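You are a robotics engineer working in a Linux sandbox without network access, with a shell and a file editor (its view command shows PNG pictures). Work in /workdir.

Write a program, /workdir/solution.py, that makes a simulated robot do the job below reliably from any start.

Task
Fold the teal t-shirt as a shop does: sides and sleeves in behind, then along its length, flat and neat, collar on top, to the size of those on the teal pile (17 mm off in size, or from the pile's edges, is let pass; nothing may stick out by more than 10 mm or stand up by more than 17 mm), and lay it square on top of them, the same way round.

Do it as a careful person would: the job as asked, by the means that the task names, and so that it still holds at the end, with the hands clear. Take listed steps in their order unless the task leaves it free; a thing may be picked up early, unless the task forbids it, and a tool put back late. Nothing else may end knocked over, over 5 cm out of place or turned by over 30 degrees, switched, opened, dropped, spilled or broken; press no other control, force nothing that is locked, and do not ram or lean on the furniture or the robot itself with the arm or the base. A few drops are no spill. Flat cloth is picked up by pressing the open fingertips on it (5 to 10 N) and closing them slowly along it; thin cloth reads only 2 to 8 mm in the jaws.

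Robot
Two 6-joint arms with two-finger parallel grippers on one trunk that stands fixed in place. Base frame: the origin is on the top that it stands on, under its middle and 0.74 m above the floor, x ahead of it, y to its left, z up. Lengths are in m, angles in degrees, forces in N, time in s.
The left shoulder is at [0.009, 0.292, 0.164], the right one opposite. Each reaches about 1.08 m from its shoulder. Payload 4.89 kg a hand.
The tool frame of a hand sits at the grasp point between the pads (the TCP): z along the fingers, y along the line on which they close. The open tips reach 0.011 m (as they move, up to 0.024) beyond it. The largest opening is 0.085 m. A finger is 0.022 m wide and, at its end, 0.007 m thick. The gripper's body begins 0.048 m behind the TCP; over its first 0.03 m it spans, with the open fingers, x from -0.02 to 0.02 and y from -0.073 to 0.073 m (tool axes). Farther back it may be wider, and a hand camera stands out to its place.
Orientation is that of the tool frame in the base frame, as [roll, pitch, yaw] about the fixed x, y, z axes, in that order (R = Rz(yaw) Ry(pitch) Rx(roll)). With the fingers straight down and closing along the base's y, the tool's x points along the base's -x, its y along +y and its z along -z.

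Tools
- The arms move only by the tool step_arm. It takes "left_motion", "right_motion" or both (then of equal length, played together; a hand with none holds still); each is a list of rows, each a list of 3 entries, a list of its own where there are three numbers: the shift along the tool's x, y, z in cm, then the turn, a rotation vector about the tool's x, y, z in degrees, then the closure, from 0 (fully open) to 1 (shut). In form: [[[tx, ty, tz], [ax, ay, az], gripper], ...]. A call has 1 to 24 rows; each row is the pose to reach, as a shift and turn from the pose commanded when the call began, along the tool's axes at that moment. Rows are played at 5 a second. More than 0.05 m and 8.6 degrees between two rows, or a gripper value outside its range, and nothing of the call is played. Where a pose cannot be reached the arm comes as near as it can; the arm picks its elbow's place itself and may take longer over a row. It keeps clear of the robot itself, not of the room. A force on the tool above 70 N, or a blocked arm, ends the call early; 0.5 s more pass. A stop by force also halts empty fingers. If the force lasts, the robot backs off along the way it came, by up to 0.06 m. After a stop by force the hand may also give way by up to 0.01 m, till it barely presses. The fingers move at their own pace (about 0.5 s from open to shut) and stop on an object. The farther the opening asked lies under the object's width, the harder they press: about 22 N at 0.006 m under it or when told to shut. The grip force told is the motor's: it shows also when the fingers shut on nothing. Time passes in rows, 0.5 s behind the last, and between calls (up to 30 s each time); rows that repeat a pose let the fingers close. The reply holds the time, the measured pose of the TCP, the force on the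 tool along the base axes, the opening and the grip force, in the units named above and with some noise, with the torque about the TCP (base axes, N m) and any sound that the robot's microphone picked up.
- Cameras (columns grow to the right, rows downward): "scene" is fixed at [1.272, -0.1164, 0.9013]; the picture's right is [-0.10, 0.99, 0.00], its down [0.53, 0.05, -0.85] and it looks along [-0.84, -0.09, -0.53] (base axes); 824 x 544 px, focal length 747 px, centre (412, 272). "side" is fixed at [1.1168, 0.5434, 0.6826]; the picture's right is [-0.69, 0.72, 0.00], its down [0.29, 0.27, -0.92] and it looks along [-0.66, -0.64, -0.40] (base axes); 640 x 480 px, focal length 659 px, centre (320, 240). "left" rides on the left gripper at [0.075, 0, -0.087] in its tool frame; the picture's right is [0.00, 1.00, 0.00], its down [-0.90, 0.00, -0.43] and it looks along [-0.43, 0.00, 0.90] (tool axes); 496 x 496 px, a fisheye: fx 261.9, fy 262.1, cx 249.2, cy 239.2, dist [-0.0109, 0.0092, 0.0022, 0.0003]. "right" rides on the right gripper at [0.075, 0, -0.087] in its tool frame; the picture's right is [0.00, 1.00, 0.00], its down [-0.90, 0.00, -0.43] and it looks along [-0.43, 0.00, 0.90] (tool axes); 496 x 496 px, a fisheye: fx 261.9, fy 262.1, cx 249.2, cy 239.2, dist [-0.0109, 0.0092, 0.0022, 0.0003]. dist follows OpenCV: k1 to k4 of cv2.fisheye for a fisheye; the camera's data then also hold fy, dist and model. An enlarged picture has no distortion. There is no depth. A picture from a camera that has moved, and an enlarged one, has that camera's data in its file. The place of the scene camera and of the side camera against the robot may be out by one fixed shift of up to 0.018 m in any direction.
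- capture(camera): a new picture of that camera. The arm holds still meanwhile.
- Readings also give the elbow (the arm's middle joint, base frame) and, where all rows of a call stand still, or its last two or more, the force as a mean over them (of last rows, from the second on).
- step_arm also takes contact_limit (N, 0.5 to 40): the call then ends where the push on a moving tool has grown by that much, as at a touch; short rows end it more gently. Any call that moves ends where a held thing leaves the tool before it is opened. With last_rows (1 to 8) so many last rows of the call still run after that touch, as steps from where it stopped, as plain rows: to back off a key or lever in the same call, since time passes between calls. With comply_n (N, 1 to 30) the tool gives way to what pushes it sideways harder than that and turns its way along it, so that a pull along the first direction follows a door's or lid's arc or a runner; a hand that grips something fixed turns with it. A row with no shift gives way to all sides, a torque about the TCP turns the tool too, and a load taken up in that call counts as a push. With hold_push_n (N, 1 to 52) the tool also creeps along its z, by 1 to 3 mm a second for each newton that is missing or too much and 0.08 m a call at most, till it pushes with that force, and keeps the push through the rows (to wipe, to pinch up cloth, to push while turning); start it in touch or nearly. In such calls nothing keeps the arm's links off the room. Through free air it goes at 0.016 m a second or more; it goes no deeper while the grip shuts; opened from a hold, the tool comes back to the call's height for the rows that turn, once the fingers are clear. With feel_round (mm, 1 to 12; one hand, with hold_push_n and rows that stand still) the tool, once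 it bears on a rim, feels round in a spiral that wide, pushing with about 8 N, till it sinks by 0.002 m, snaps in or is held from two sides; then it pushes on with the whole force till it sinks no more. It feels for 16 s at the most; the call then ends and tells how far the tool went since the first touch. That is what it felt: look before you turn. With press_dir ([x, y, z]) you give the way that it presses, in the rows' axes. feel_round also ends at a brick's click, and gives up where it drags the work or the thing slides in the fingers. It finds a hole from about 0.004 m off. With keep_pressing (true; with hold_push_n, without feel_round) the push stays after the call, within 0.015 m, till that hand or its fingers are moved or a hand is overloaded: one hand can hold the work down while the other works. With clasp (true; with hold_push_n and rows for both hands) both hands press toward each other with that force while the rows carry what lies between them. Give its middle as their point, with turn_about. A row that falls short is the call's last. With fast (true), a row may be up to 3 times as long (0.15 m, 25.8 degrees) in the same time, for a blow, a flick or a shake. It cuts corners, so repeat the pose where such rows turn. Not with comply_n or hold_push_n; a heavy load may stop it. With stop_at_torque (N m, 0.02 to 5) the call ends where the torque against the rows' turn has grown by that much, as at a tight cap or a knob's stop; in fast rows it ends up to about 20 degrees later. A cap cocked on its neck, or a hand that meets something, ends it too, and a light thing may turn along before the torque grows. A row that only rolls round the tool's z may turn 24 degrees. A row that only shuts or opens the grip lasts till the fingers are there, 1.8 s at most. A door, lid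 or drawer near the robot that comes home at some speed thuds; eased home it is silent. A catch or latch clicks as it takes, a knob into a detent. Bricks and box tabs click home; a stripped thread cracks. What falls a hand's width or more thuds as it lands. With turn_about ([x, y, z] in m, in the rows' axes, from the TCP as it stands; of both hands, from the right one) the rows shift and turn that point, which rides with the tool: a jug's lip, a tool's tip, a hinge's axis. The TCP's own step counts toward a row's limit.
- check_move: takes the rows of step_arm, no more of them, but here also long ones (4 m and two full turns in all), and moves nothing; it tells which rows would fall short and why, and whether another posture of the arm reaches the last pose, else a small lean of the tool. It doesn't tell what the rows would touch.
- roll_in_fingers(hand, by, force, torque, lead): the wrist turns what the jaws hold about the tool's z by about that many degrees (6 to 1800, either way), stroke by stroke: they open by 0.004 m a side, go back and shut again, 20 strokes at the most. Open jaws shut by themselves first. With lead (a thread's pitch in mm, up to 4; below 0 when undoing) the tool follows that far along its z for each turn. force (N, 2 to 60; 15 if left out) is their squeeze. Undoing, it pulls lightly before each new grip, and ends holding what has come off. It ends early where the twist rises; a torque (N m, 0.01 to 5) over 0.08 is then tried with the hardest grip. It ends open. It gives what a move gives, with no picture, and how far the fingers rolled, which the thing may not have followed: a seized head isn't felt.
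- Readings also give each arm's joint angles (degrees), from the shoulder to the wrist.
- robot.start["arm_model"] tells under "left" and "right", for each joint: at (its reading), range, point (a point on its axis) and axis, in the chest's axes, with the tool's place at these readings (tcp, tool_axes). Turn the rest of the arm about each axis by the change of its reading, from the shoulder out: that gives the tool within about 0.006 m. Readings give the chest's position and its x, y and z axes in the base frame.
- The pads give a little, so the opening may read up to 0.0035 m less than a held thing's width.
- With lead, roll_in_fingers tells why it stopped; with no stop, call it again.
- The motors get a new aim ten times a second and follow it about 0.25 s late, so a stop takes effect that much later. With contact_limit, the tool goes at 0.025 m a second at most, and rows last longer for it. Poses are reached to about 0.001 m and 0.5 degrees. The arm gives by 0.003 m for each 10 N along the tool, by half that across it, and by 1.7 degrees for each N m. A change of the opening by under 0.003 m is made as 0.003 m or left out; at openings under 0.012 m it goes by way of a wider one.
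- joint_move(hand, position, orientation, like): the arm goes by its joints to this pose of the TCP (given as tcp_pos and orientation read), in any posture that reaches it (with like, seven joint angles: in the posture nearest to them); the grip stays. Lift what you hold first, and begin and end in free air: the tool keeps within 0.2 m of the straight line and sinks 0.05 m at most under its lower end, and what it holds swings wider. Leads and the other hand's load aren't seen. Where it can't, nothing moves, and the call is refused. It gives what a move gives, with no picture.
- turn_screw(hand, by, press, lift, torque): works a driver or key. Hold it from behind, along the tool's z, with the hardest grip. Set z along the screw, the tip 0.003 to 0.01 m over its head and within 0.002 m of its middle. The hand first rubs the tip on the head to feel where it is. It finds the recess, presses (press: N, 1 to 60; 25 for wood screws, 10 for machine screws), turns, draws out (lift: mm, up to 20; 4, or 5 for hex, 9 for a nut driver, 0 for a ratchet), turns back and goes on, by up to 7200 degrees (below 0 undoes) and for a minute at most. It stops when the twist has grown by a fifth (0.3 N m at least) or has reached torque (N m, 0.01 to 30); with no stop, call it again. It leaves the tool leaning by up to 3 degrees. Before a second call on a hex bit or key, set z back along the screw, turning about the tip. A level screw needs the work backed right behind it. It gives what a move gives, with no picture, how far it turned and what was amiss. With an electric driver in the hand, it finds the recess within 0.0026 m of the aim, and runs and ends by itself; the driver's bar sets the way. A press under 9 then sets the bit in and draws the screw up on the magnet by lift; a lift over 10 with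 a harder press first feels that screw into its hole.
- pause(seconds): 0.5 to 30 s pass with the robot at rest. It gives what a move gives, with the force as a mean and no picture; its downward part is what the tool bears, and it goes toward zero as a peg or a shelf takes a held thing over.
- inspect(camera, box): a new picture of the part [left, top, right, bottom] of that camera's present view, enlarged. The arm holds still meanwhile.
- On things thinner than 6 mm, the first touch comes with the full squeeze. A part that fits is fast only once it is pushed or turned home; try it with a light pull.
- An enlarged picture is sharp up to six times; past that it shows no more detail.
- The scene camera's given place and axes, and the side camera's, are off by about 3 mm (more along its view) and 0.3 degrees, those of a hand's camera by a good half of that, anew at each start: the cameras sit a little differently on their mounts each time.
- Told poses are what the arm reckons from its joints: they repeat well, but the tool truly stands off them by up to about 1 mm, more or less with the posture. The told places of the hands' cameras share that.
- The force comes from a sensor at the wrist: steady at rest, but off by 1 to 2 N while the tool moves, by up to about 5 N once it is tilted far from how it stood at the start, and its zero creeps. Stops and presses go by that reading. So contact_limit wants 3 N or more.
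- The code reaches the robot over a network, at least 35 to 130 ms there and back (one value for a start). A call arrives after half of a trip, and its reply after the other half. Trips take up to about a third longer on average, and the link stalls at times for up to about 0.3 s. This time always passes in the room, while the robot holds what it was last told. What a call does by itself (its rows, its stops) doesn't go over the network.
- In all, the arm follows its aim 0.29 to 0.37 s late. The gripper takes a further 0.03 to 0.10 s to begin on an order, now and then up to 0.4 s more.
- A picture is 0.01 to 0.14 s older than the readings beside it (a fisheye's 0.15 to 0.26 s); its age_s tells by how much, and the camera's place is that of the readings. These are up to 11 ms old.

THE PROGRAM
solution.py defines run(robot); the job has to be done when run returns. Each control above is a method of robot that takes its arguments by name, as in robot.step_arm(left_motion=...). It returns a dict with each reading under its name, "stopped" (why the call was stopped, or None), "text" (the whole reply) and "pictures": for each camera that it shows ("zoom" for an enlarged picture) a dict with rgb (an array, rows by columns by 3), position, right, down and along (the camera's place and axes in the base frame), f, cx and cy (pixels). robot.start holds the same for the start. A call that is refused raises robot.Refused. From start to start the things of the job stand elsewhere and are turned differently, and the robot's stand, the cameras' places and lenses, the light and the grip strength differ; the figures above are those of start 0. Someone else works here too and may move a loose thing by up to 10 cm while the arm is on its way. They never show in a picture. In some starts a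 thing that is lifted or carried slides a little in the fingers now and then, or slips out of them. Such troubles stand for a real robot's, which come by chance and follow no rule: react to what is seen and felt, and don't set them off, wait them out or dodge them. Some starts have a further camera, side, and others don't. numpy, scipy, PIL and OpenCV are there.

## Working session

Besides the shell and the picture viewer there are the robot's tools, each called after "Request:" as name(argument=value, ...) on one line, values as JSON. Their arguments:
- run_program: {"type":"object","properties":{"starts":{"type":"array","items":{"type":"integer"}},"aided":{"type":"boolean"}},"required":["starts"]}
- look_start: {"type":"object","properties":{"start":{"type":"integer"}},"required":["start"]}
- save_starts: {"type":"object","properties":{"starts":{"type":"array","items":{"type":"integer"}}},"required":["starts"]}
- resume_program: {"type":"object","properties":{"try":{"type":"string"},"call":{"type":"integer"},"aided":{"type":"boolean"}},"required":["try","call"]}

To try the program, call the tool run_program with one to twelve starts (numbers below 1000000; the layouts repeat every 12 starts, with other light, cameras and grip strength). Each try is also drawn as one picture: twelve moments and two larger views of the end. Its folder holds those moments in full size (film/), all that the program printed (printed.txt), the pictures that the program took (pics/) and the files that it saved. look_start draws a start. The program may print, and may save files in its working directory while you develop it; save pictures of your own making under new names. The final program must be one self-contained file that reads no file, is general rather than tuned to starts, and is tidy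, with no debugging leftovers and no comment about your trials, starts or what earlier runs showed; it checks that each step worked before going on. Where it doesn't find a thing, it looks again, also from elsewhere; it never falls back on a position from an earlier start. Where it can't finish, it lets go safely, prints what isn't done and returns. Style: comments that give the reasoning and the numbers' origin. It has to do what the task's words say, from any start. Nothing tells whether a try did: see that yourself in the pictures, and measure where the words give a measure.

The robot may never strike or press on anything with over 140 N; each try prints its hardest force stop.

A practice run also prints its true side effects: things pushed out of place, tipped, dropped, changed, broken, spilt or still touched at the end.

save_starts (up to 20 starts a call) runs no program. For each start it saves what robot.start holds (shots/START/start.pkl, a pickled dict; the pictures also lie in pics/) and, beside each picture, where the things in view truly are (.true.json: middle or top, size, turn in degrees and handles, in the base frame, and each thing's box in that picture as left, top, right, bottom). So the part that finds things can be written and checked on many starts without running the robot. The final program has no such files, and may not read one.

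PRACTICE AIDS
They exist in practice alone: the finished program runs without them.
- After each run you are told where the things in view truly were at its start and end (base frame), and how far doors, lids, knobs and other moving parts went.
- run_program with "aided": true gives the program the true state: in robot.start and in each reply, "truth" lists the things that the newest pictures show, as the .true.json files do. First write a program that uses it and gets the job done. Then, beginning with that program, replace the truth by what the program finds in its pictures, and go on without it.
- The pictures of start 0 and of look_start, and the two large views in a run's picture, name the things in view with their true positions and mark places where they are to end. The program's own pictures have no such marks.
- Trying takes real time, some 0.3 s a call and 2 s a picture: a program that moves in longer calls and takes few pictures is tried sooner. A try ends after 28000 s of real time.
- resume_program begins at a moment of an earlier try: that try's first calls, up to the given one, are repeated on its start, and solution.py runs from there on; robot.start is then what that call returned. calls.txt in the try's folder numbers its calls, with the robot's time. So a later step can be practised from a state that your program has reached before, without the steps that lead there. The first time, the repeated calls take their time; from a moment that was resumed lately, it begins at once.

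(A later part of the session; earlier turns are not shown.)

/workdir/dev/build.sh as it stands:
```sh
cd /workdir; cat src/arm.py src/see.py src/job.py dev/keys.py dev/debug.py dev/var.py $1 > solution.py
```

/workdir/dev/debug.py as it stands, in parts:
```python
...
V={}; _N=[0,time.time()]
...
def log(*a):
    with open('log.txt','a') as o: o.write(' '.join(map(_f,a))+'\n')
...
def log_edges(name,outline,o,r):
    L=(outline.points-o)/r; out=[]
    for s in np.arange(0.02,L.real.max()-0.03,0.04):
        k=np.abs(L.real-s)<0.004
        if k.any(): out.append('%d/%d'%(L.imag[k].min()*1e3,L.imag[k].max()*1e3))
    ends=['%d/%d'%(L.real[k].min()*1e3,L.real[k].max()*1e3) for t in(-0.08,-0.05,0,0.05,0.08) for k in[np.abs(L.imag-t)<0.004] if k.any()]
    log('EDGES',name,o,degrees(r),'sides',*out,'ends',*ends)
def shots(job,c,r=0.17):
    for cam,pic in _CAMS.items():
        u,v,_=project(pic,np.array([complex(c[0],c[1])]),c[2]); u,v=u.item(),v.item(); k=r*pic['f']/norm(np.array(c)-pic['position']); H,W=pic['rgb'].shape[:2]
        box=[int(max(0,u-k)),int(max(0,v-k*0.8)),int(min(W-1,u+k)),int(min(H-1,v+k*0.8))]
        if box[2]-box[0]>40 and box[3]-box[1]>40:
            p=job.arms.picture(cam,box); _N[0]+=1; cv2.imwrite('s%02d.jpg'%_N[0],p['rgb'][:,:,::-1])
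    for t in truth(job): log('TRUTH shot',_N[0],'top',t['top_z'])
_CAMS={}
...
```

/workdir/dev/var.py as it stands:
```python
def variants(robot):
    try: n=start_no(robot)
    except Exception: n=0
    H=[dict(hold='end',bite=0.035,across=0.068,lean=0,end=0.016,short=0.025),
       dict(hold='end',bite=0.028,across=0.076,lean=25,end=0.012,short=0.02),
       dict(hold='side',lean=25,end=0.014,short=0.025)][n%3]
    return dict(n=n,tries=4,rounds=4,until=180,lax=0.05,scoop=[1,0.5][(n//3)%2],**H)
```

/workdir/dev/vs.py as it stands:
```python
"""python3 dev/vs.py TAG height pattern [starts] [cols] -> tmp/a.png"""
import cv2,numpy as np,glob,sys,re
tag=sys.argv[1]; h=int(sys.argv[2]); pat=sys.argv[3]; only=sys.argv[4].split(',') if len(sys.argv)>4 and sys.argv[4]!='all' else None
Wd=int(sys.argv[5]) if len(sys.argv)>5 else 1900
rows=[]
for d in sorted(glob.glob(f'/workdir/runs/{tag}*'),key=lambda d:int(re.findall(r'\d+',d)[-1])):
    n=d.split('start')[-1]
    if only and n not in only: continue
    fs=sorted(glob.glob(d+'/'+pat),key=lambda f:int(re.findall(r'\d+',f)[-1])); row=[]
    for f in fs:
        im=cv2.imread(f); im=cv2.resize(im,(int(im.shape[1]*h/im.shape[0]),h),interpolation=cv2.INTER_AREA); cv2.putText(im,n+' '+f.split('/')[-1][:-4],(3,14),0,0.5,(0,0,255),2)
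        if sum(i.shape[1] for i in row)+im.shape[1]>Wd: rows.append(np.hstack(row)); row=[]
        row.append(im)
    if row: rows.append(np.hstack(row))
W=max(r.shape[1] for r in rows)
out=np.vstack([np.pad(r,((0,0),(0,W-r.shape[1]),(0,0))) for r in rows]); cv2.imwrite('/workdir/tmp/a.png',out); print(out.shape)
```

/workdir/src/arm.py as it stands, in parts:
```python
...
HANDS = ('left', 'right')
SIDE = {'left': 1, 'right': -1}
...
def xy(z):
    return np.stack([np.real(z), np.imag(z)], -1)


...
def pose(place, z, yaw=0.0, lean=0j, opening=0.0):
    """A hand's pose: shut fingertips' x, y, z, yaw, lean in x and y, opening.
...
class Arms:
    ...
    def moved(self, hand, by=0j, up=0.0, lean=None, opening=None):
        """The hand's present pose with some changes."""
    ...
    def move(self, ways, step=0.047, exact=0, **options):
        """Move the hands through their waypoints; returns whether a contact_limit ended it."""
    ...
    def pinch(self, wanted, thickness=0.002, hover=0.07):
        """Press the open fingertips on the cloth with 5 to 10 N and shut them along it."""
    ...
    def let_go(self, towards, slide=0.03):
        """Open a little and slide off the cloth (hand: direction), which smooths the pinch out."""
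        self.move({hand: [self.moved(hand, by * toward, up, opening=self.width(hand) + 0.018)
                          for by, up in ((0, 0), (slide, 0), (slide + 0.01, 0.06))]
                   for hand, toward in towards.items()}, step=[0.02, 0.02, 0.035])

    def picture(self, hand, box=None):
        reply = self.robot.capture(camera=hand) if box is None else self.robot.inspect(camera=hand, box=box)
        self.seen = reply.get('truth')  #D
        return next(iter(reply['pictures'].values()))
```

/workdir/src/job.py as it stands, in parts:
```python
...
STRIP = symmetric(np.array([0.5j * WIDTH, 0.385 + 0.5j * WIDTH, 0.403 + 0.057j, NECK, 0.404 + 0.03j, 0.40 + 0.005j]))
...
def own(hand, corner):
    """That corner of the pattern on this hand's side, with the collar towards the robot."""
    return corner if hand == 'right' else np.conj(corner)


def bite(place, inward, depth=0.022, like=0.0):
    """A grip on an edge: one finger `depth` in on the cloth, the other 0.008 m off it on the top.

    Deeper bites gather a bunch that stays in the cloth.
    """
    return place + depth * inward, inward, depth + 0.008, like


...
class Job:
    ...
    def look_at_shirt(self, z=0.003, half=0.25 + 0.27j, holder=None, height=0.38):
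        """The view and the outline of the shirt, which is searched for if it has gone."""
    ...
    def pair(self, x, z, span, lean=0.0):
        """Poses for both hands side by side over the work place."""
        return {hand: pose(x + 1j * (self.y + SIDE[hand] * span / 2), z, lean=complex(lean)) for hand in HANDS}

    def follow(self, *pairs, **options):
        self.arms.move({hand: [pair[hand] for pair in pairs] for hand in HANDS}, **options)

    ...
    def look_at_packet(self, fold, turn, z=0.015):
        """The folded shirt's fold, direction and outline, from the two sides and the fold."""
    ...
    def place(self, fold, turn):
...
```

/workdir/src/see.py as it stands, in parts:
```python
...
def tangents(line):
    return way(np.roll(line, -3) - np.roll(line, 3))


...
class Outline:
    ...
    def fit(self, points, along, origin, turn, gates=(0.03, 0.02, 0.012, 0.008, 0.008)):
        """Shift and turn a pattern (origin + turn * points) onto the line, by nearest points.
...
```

View /workdir/tmp/b.png

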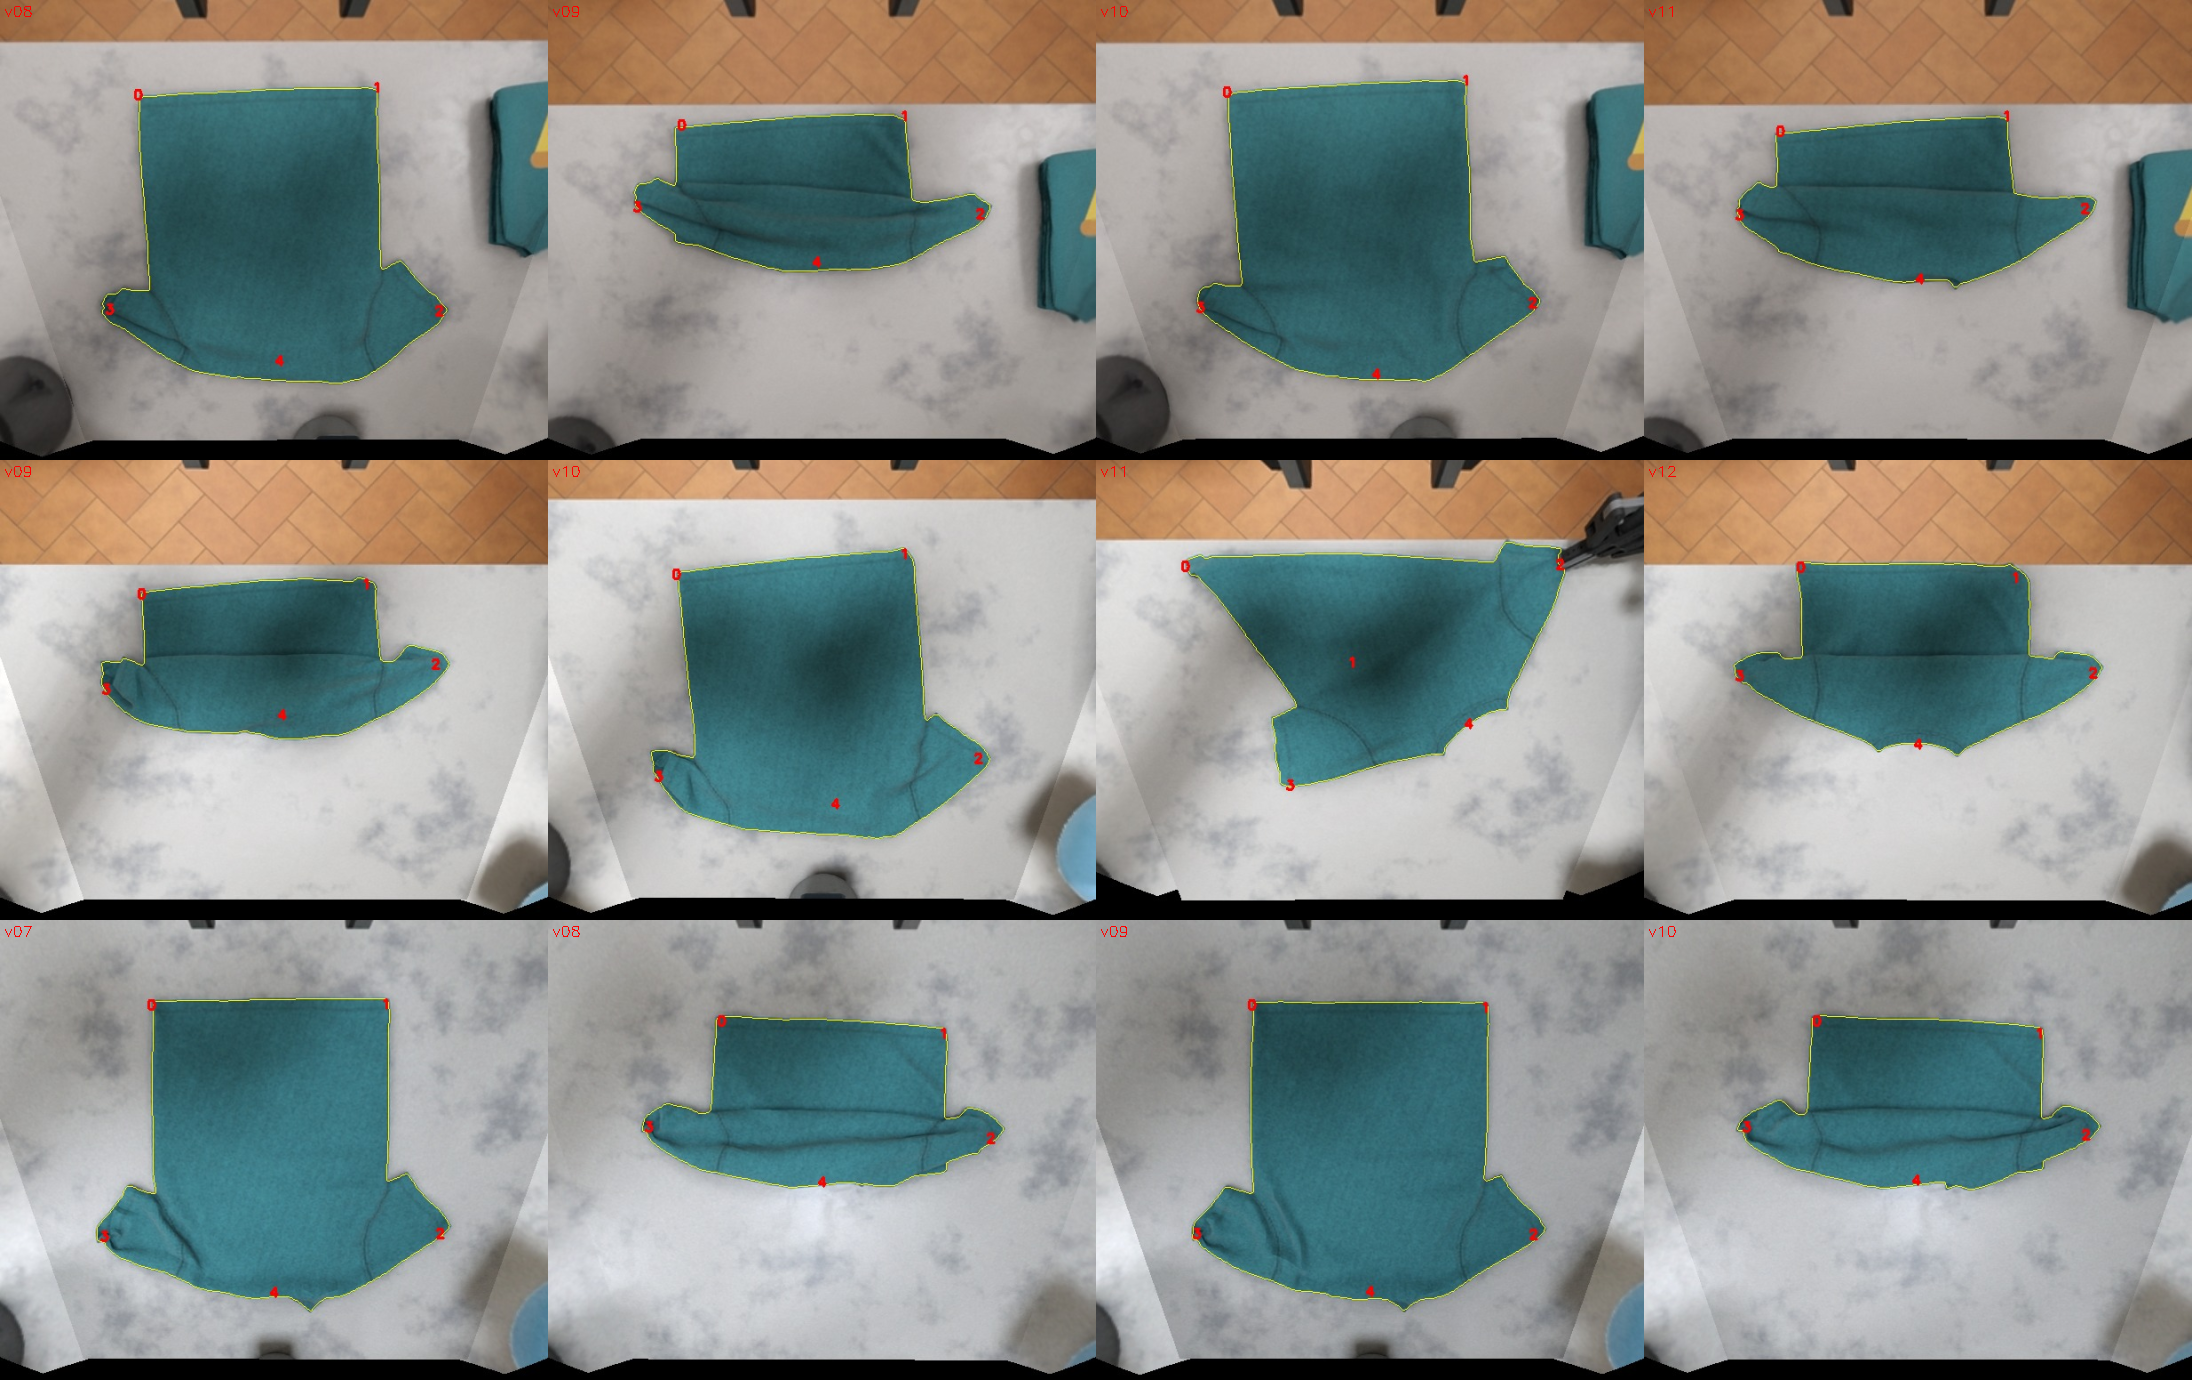

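View /workdir/tmp/a.png

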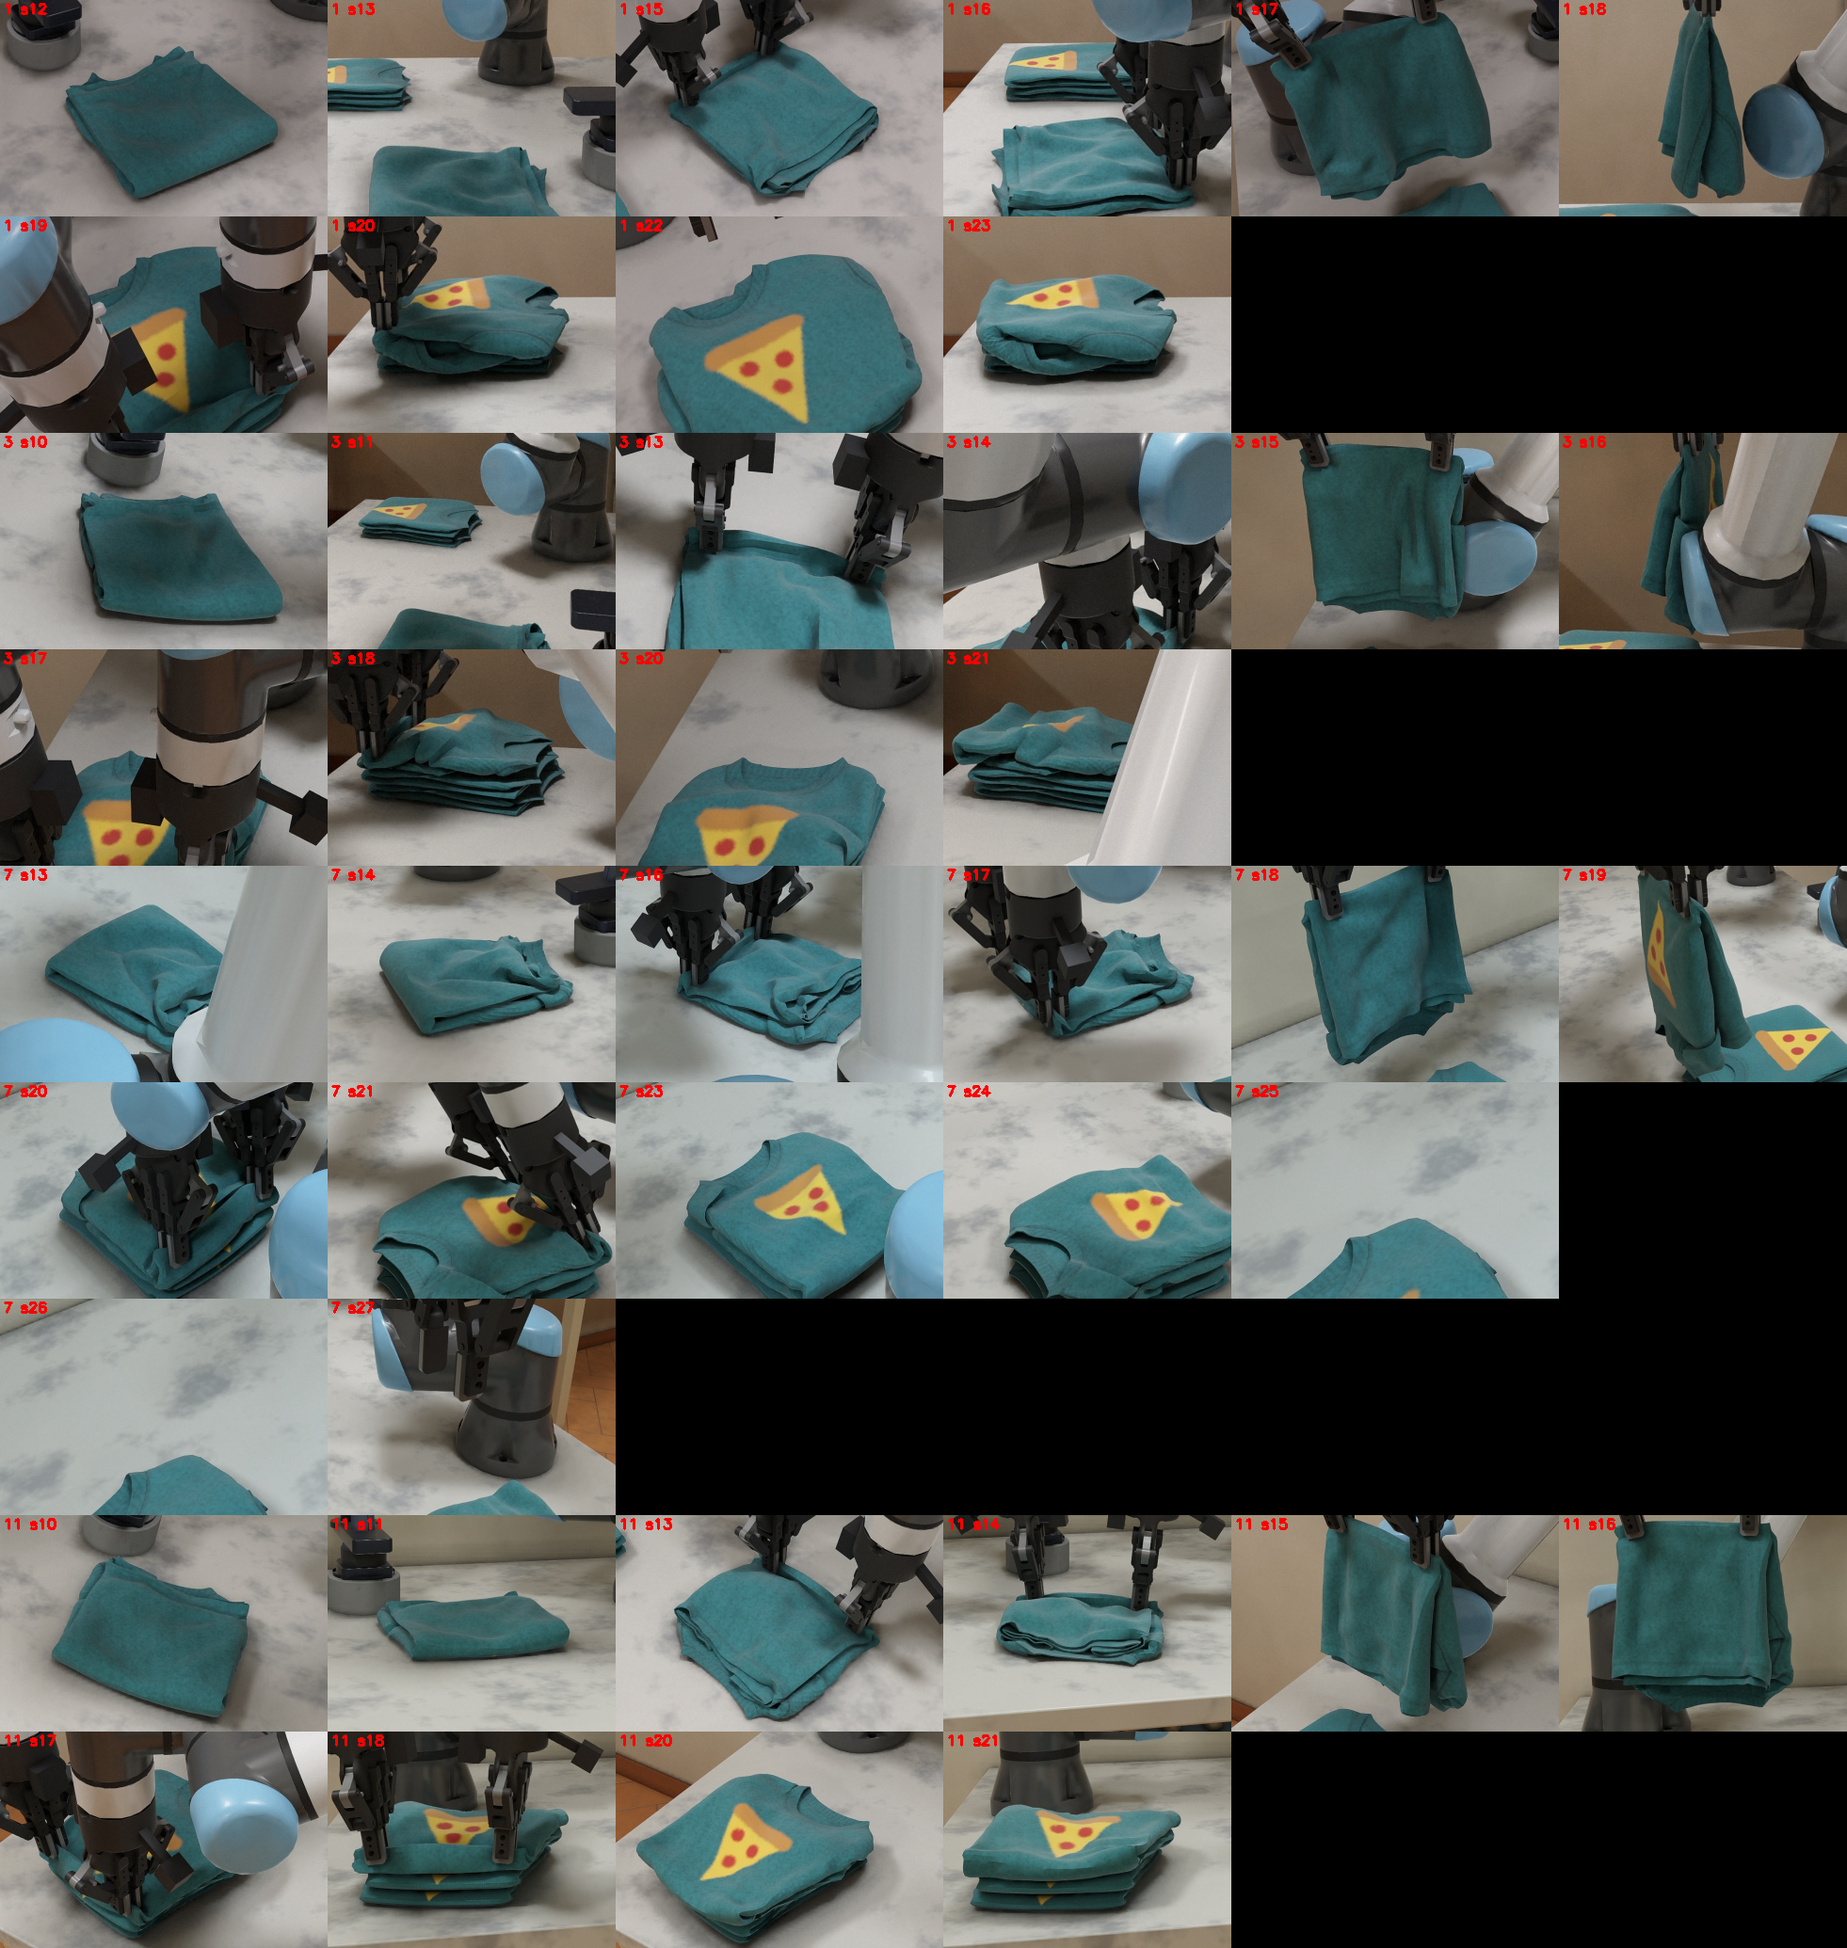

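```bash
cd /workdir && sed -n 80,86p runs/022_start0/calls.txt; grep -E 'EDGES|bearings' runs/022_start0/log.txt | cut -c1-250; cat > dev/x0.py <<'E'
def setup(robot,pile,front=0.56,cams=('scene','side')):
    V.update(variants(robot)); V['scoop']=1
    j=Job(robot); j.pile=pile; j.front=front
    for c in cams:
        try: _CAMS[c]=j.arms.picture(c)
        except robot.Refused: pass
    return j
def see_strip(j,origin,turn):
    j.shirt_at=origin+0.21*turn
    _,outline=j.look_at_shirt()
    origin,turn,off=outline.fit(STRIP,tangents(STRIP),origin,turn,(0.04,0.03,0.02,0.012,0.012))
    log_edges('strip',outline,origin,turn)
    return origin,turn,outline
def edge_at(outline,origin,turn,across,top=True):
    L=(outline.points-origin)/turn; r=L.real[np.abs(L.imag-across)<0.004]
    return r.max() if top else r.min()
def mid(j,dz=0): return j.arms.pose['left'][:3]/2+j.arms.pose['right'][:3]/2-[0,0,dz]
def run(robot):
    try: go(robot)
    except Exception: log(traceback.format_exc())
E
cat dev/x0.py > dev/x1.py; cat >> dev/x1.py <<'E'
def go(robot):
    j=setup(robot,(0.38-0.281j,-1+0j)); a=j.arms
    o,t,outline=see_strip(j,0.514+0.1j,-1+0j)
    shots(j,(*xy(o+0.21*t),0.01),0.25)
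    G=0.077
    a.pinch({h:bite(o+t*(edge_at(outline,o,t,own(h,G*1j).imag)+own(h,G*1j)),-t,0.028,like=-90.*SIDE[h]) for h in HANDS},0.004)
    j.y=(a.place('left')+a.place('right')).imag/2; span=2*G
    j.follow(j.pair(0.17,0.08,span),j.pair(0.25,0.22,span),j.pair(0.36,0.45,span),step=0.03) if 0 else None
    def both(*pts,**k):
        a.move({h:[np.r_[pose(x+1j*(j.y+SIDE[h]*G),z)[:3],a.pose[h][3],0,0,0] for x,z in pts] for h in HANDS},**k)
    both((0.17,0.08),(0.25,0.22),(0.38,0.38),(0.45,0.45),(0.45,0.45),step=0.03)
    shots(j,mid(j,0.21),0.3)
    both((0.45,0.39),(0.43,0.34),(0.27,0.2),step=0.025)
    shots(j,(0.35,j.y,0.08),0.22)
    both((0.36,0.13),(0.47,0.03),step=0.025)
    a.let_go(dict.fromkeys(HANDS,1),0.02)
    j.look_at_packet(0.26+1j*j.y,1+0j)
    shots(j,(0.37,j.y,0.02))
E
sh dev/build.sh dev/x1.py
```

```text
80 150.0 s step_arm
81 152.1 s step_arm
82 156.1 s step_arm
83 156.2 s capture
84 156.2 s inspect
85 159.9 s step_arm
86 160.9 s step_arm
bearings (0.381-0.282j -1.000-0.004j) 0.560 0.180-0.103j 0.090
EDGES side 0.514+0.100j -177.3 sides -80/167 -83/165 -86/162 -87/161 -88/160 -89/159 -88/204 -87/236 -89/212 -86/145 ends -6/400 -10/419 -7/412 -4/427 -3/412
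EDGES refit 0.512+0.090j -178.7 sides -90/157 -92/155 -94/155 -94/154 -94/154 -94/153 -92/206 -90/240 -91/197 -87/135 ends -16/400 -11/418 -9/410 -7/423 -6/407
EDGES side 0.512+0.090j -178.7 sides -112/70 -115/72 -117/74 -118/74 -118/74 -120/72 -120/72 -121/72 -122/69 -122/65 ends -16/411 -16/406 -13/414 -12/407
EDGES refit 0.517+0.110j -179.8 sides -92/90 -94/93 -95/95 -96/97 -95/98 -96/96 -95/97 -95/97 -96/96 -95/93 ends -14/405 -9/418 -8/411 -9/425 -8/411
EDGES packet 0.376+0.111j -177.3 sides -98/95 -96/95 -96/98 -95/95 -94/93 ends 0/204 0/218 -1/213 0/228 1/212
EDGES packet 0.227+0.013j -8.475 sides -96/93 -93/94 -96/96 -95/95 -93/92 ends 1/207 0/221 -2/218 0/232 2/216
EDGES placed 0.493-0.292j 178.0 sides -80/107 -109/110 -119/102 -107/97 -90/85 ends 16/199 -1/212 -29/203 -3/212 -2/195
```

Request:
resume_program(try="022_start0", call=82, aided=true)

```text
start 0: the program ran to its end; ended at 186 s after 24 calls; force stops 0; side effects: none; picture: runs/023_start0/film.png
truly, at the start (base frame, m): teal t-shirt middle [0.191, -0.082, 0.032], its own corners (two of the hem, then the upper outer ends) [[0.268, -0.042, 0.002], [0.2, -0.083, 0.002], [0.115, -0.002, 0.001], [0.268, -0.136, 0.001]], the middle of its top edge [0.097, -0.083, 0.002], 21% lying open; folded teal t-shirt middle [0.38, -0.281, 0.031], turned 90.0 degrees; folded teal t-shirt middle [0.37, -0.284, 0.01], turned 87.0 degrees
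truly, at the end (base frame, m): teal t-shirt middle [0.401, 0.081, 0.018], its own corners (two of the hem, then the upper outer ends) [[0.477, 0.104, 0.002], [0.485, -0.015, 0.009], [0.351, -0.046, 0.001], [0.379, 0.081, 0.007]], the middle of its top edge [0.465, 0.084, 0.043], 28% lying open; folded teal t-shirt middle [0.379, -0.288, 0.031], turned 88.0 degrees; folded teal t-shirt middle [0.37, -0.286, 0.01], turned 87.0 degrees
```

```bash
cd /workdir; grep -vE '^  step' runs/023_start0/log.txt | cut -c1-250; python3 dev/vs.py 023 380 '[sv][0-9]*.jpg' 0 1900
```

```text
TRUTH view 1 t 157.5 ((0.516 0.117 0.012) (0.515 -0.066 0.008) (0.210 -0.148 0.002) (0.204 0.029 0.013)) (0.101 0.083 0.002) top 0.037 open 0.720 rect (0.237 0.434)
EDGES strip 0.512+0.090j -178.6 sides -89/156 -92/155 -94/154 -94/154 -94/154 -95/153 -92/205 -91/239 -92/197 -88/135 ends -16/400 -12/418 -9/410 -7/423 -6/407
TRUTH shot 3 top 0.037
pinched ((left 0.004 6.700) (right 0.004 7.900))
TRUTH shot 5 top 0.460
TRUTH shot 7 top 0.210
TRUTH view 8 t 185.6 ((0.477 0.104 0.002) (0.485 -0.015 0.009) (0.351 -0.046 0.001) (0.379 0.081 0.007)) (0.465 0.084 0.043) top 0.060 open 0.280 rect (0.183 0.226)
EDGES packet 0.320+0.093j -2.690 sides -152/89 -155/103 -134/97 -110/98 ends -5/167 1/164 -2/168 0/185 1/177
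TRUTH shot 10 top 0.060
(1520, 1656, 3)
```

View /workdir/tmp/a.png

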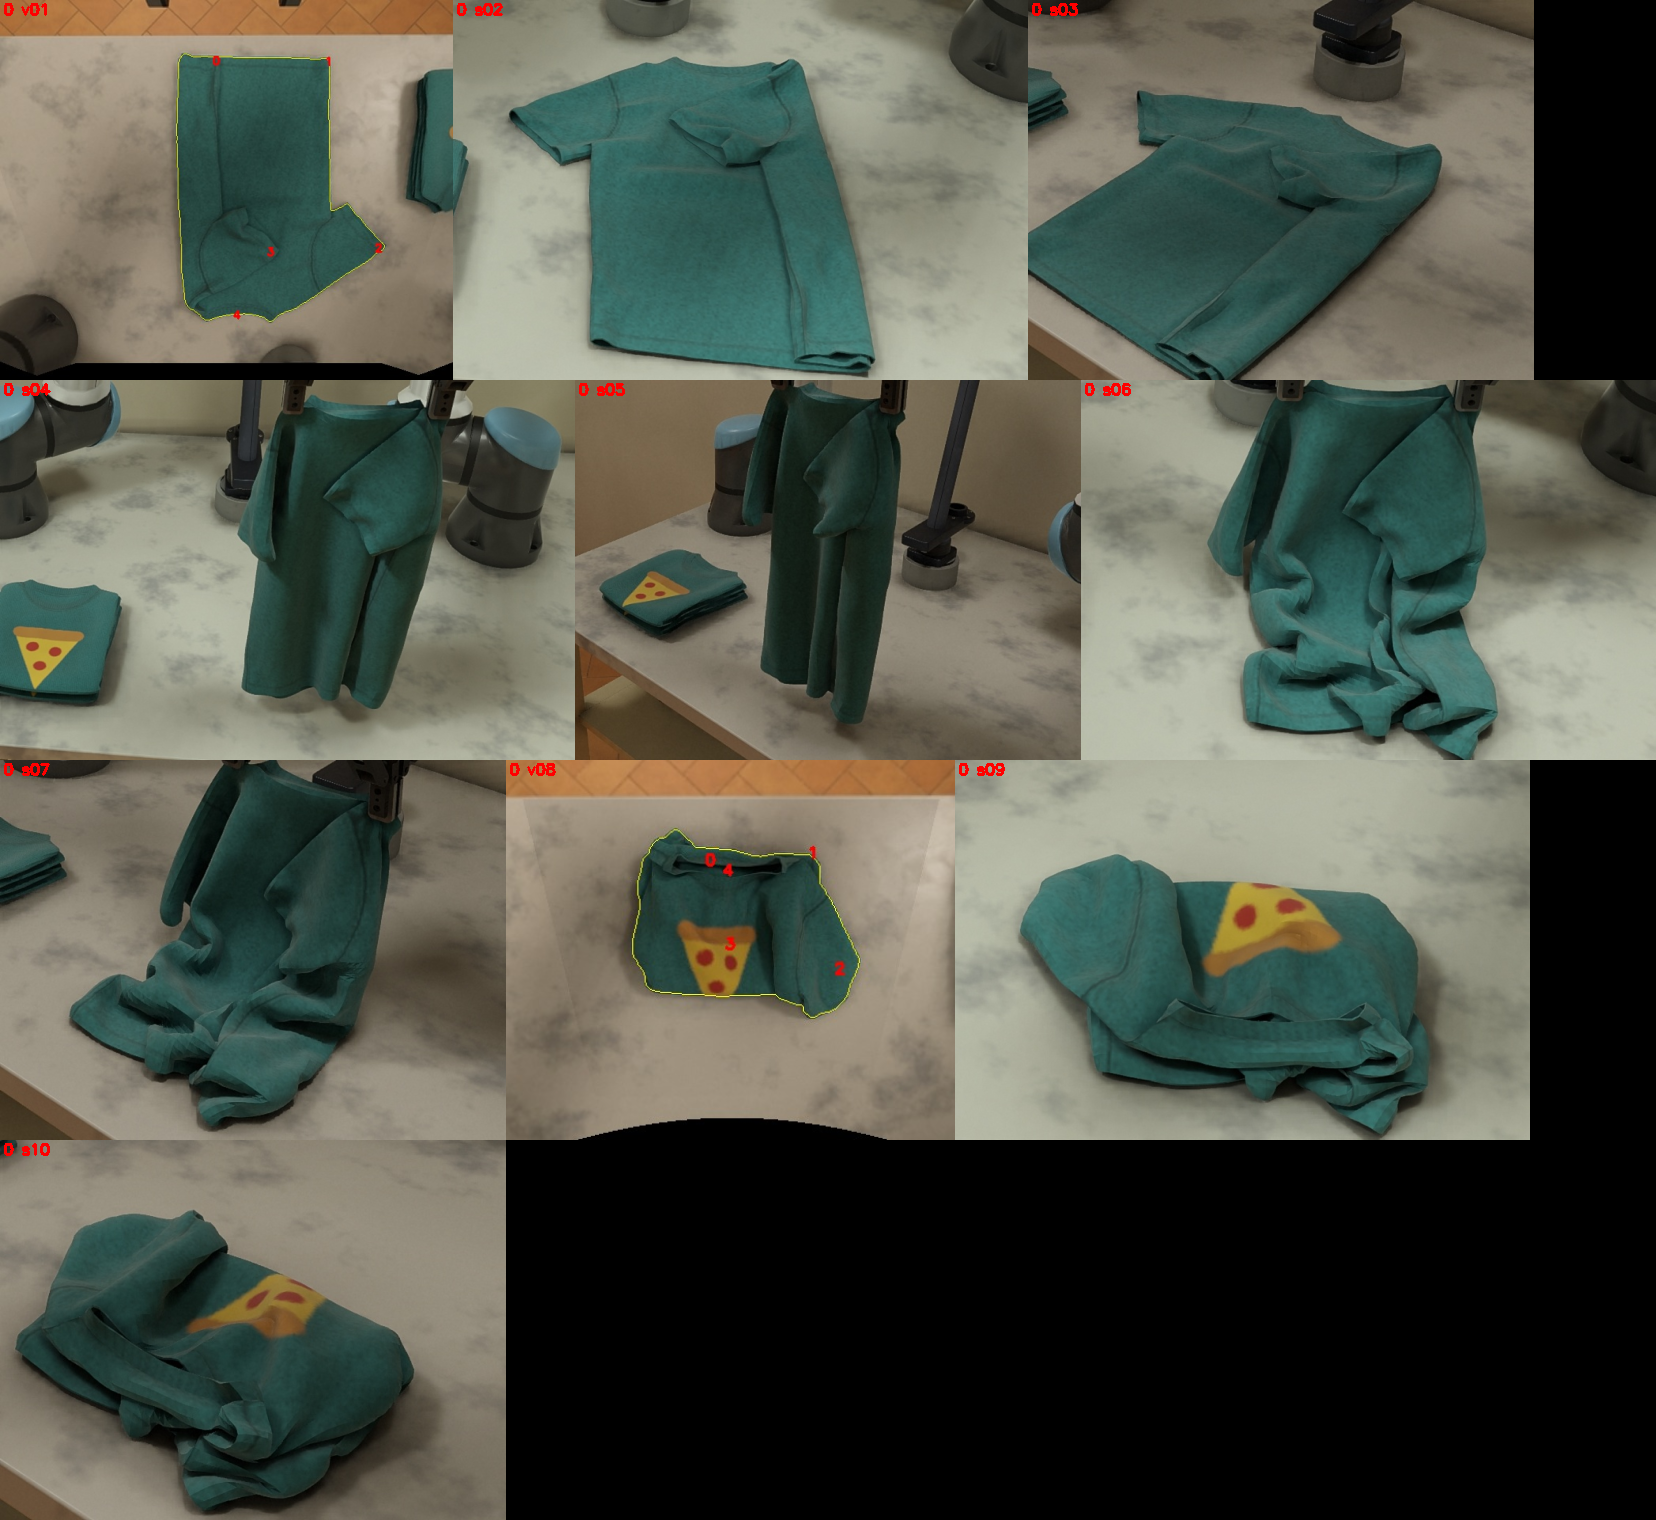

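```bash
cd /workdir && cat dev/x0.py > dev/x1.py; cat >> dev/x1.py <<'E'
def go(robot):
    j=setup(robot,(0.38-0.281j,-1+0j)); a=j.arms
    o,t,outline=see_strip(j,0.517+0.11j,-1+0j)
    shots(j,(*xy(o+0.21*t),0.01),0.25)
    G=0.075
    hem=edge_at(outline,o,t,0,False); top=((outline.points-o)/t).real.max()
    E={h:edge_at(outline,o,t,own(h,G*1j).imag) for h in HANDS}
    a.pinch({h:bite(o+t*(E[h]+own(h,G*1j)),-t,0.024,like=-90.*SIDE[h]) for h in HANDS},0.004)
    # neck ends 0.015 beyond the hem
    goals={h:o+t*(hem-0.015+(top-E[h])+0.012+own(h,G*1j)) for h in HANDS}
    shift={h:g-a.place(h) for h,g in goals.items()}
    a.move({h:[a.moved(h,p*by,up) for p,up in((0.2,0.075),(0.5,0.08))] for h,by in shift.items()},step=0.028)
    shots(j,mid(j,0.05),0.2)
    a.move({h:[a.moved(h,p*by,up) for p,up in((0.25,0.0),(0.5,-0.072))] for h,by in shift.items()},step=0.028)
    a.let_go(dict.fromkeys(HANDS,-t),0.018)
    j.look_at_packet(o+0.2*t,-t)
    shots(j,(0.42,0.11,0.02))
E
sh dev/build.sh dev/x1.py
```

```text
(no output)
```

Request:
resume_program(try="022_start0", call=91, aided=true)

```text
start 0: the program ran to its end; ended at 199 s after 21 calls; force stops 0; side effects: none; picture: runs/024_start0/film.png
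truly, at the start (base frame, m): teal t-shirt middle [0.191, -0.082, 0.032], its own corners (two of the hem, then the upper outer ends) [[0.268, -0.042, 0.002], [0.2, -0.083, 0.002], [0.115, -0.002, 0.001], [0.268, -0.136, 0.001]], the middle of its top edge [0.097, -0.083, 0.002], 21% lying open; folded teal t-shirt middle [0.38, -0.281, 0.031], turned 90.0 degrees; folded teal t-shirt middle [0.37, -0.284, 0.01], turned 87.0 degrees
truly, at the end (base frame, m): teal t-shirt middle [0.462, 0.128, 0.012], its own corners (two of the hem, then the upper outer ends) [[0.583, 0.135, -0.01], [0.562, 0.054, 0.018], [0.45, 0.15, 0.005], [0.474, 0.106, 0.017]], the middle of its top edge [0.556, 0.136, 0.015], 31% lying open; folded teal t-shirt middle [0.379, -0.288, 0.031], turned 88.0 degrees; folded teal t-shirt middle [0.37, -0.286, 0.01], turned 87.0 degrees
```

```bash
cd /workdir; grep -vE '^  step' runs/024_start0/log.txt | cut -c1-250; python3 dev/vs.py 024 380 '[sv][0-9]*.jpg' 0 1900
```

```text
TRUTH view 1 t 177.6 ((0.519 0.140 0.012) (0.509 0.068 0.018) (0.201 0.137 0.014) (0.204 0.072 0.009)) (0.101 0.117 0.002) top 0.037 open 0.540 rect (0.171 0.434)
EDGES strip 0.516+0.108j -179.7 sides -92/91 -94/94 -96/95 -96/97 -95/98 -97/97 -96/97 -96/98 -96/96 -95/93 ends -13/407 -10/419 -8/414 -8/426 -8/413
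TRUTH shot 3 top 0.037
STRAIN 0.003 ((0.127 0.181 0.005 -89.7 -0.107 18.0 0.000) (0.126 0.031 0.003 100.3 -2.154 11.8 0.000))
pinched ((left 0.004 6.900) (right 0.003 8.000))
TRUTH shot 5 top 0.095
TRUTH view 6 t 198.6 ((0.583 0.135 -0.010) (0.562 0.054 0.018) (0.450 0.150 0.005) (0.474 0.106 0.017)) (0.556 0.136 0.015) top 0.038 open 0.310 rect (0.200 0.195)
EDGES packet 0.365+0.135j -9.037 sides -92/104 -94/115 -95/119 -94/119 -93/104 ends 3/214 0/213 -1/201 0/198 0/195
TRUTH shot 8 top 0.038
(1140, 1534, 3)
```

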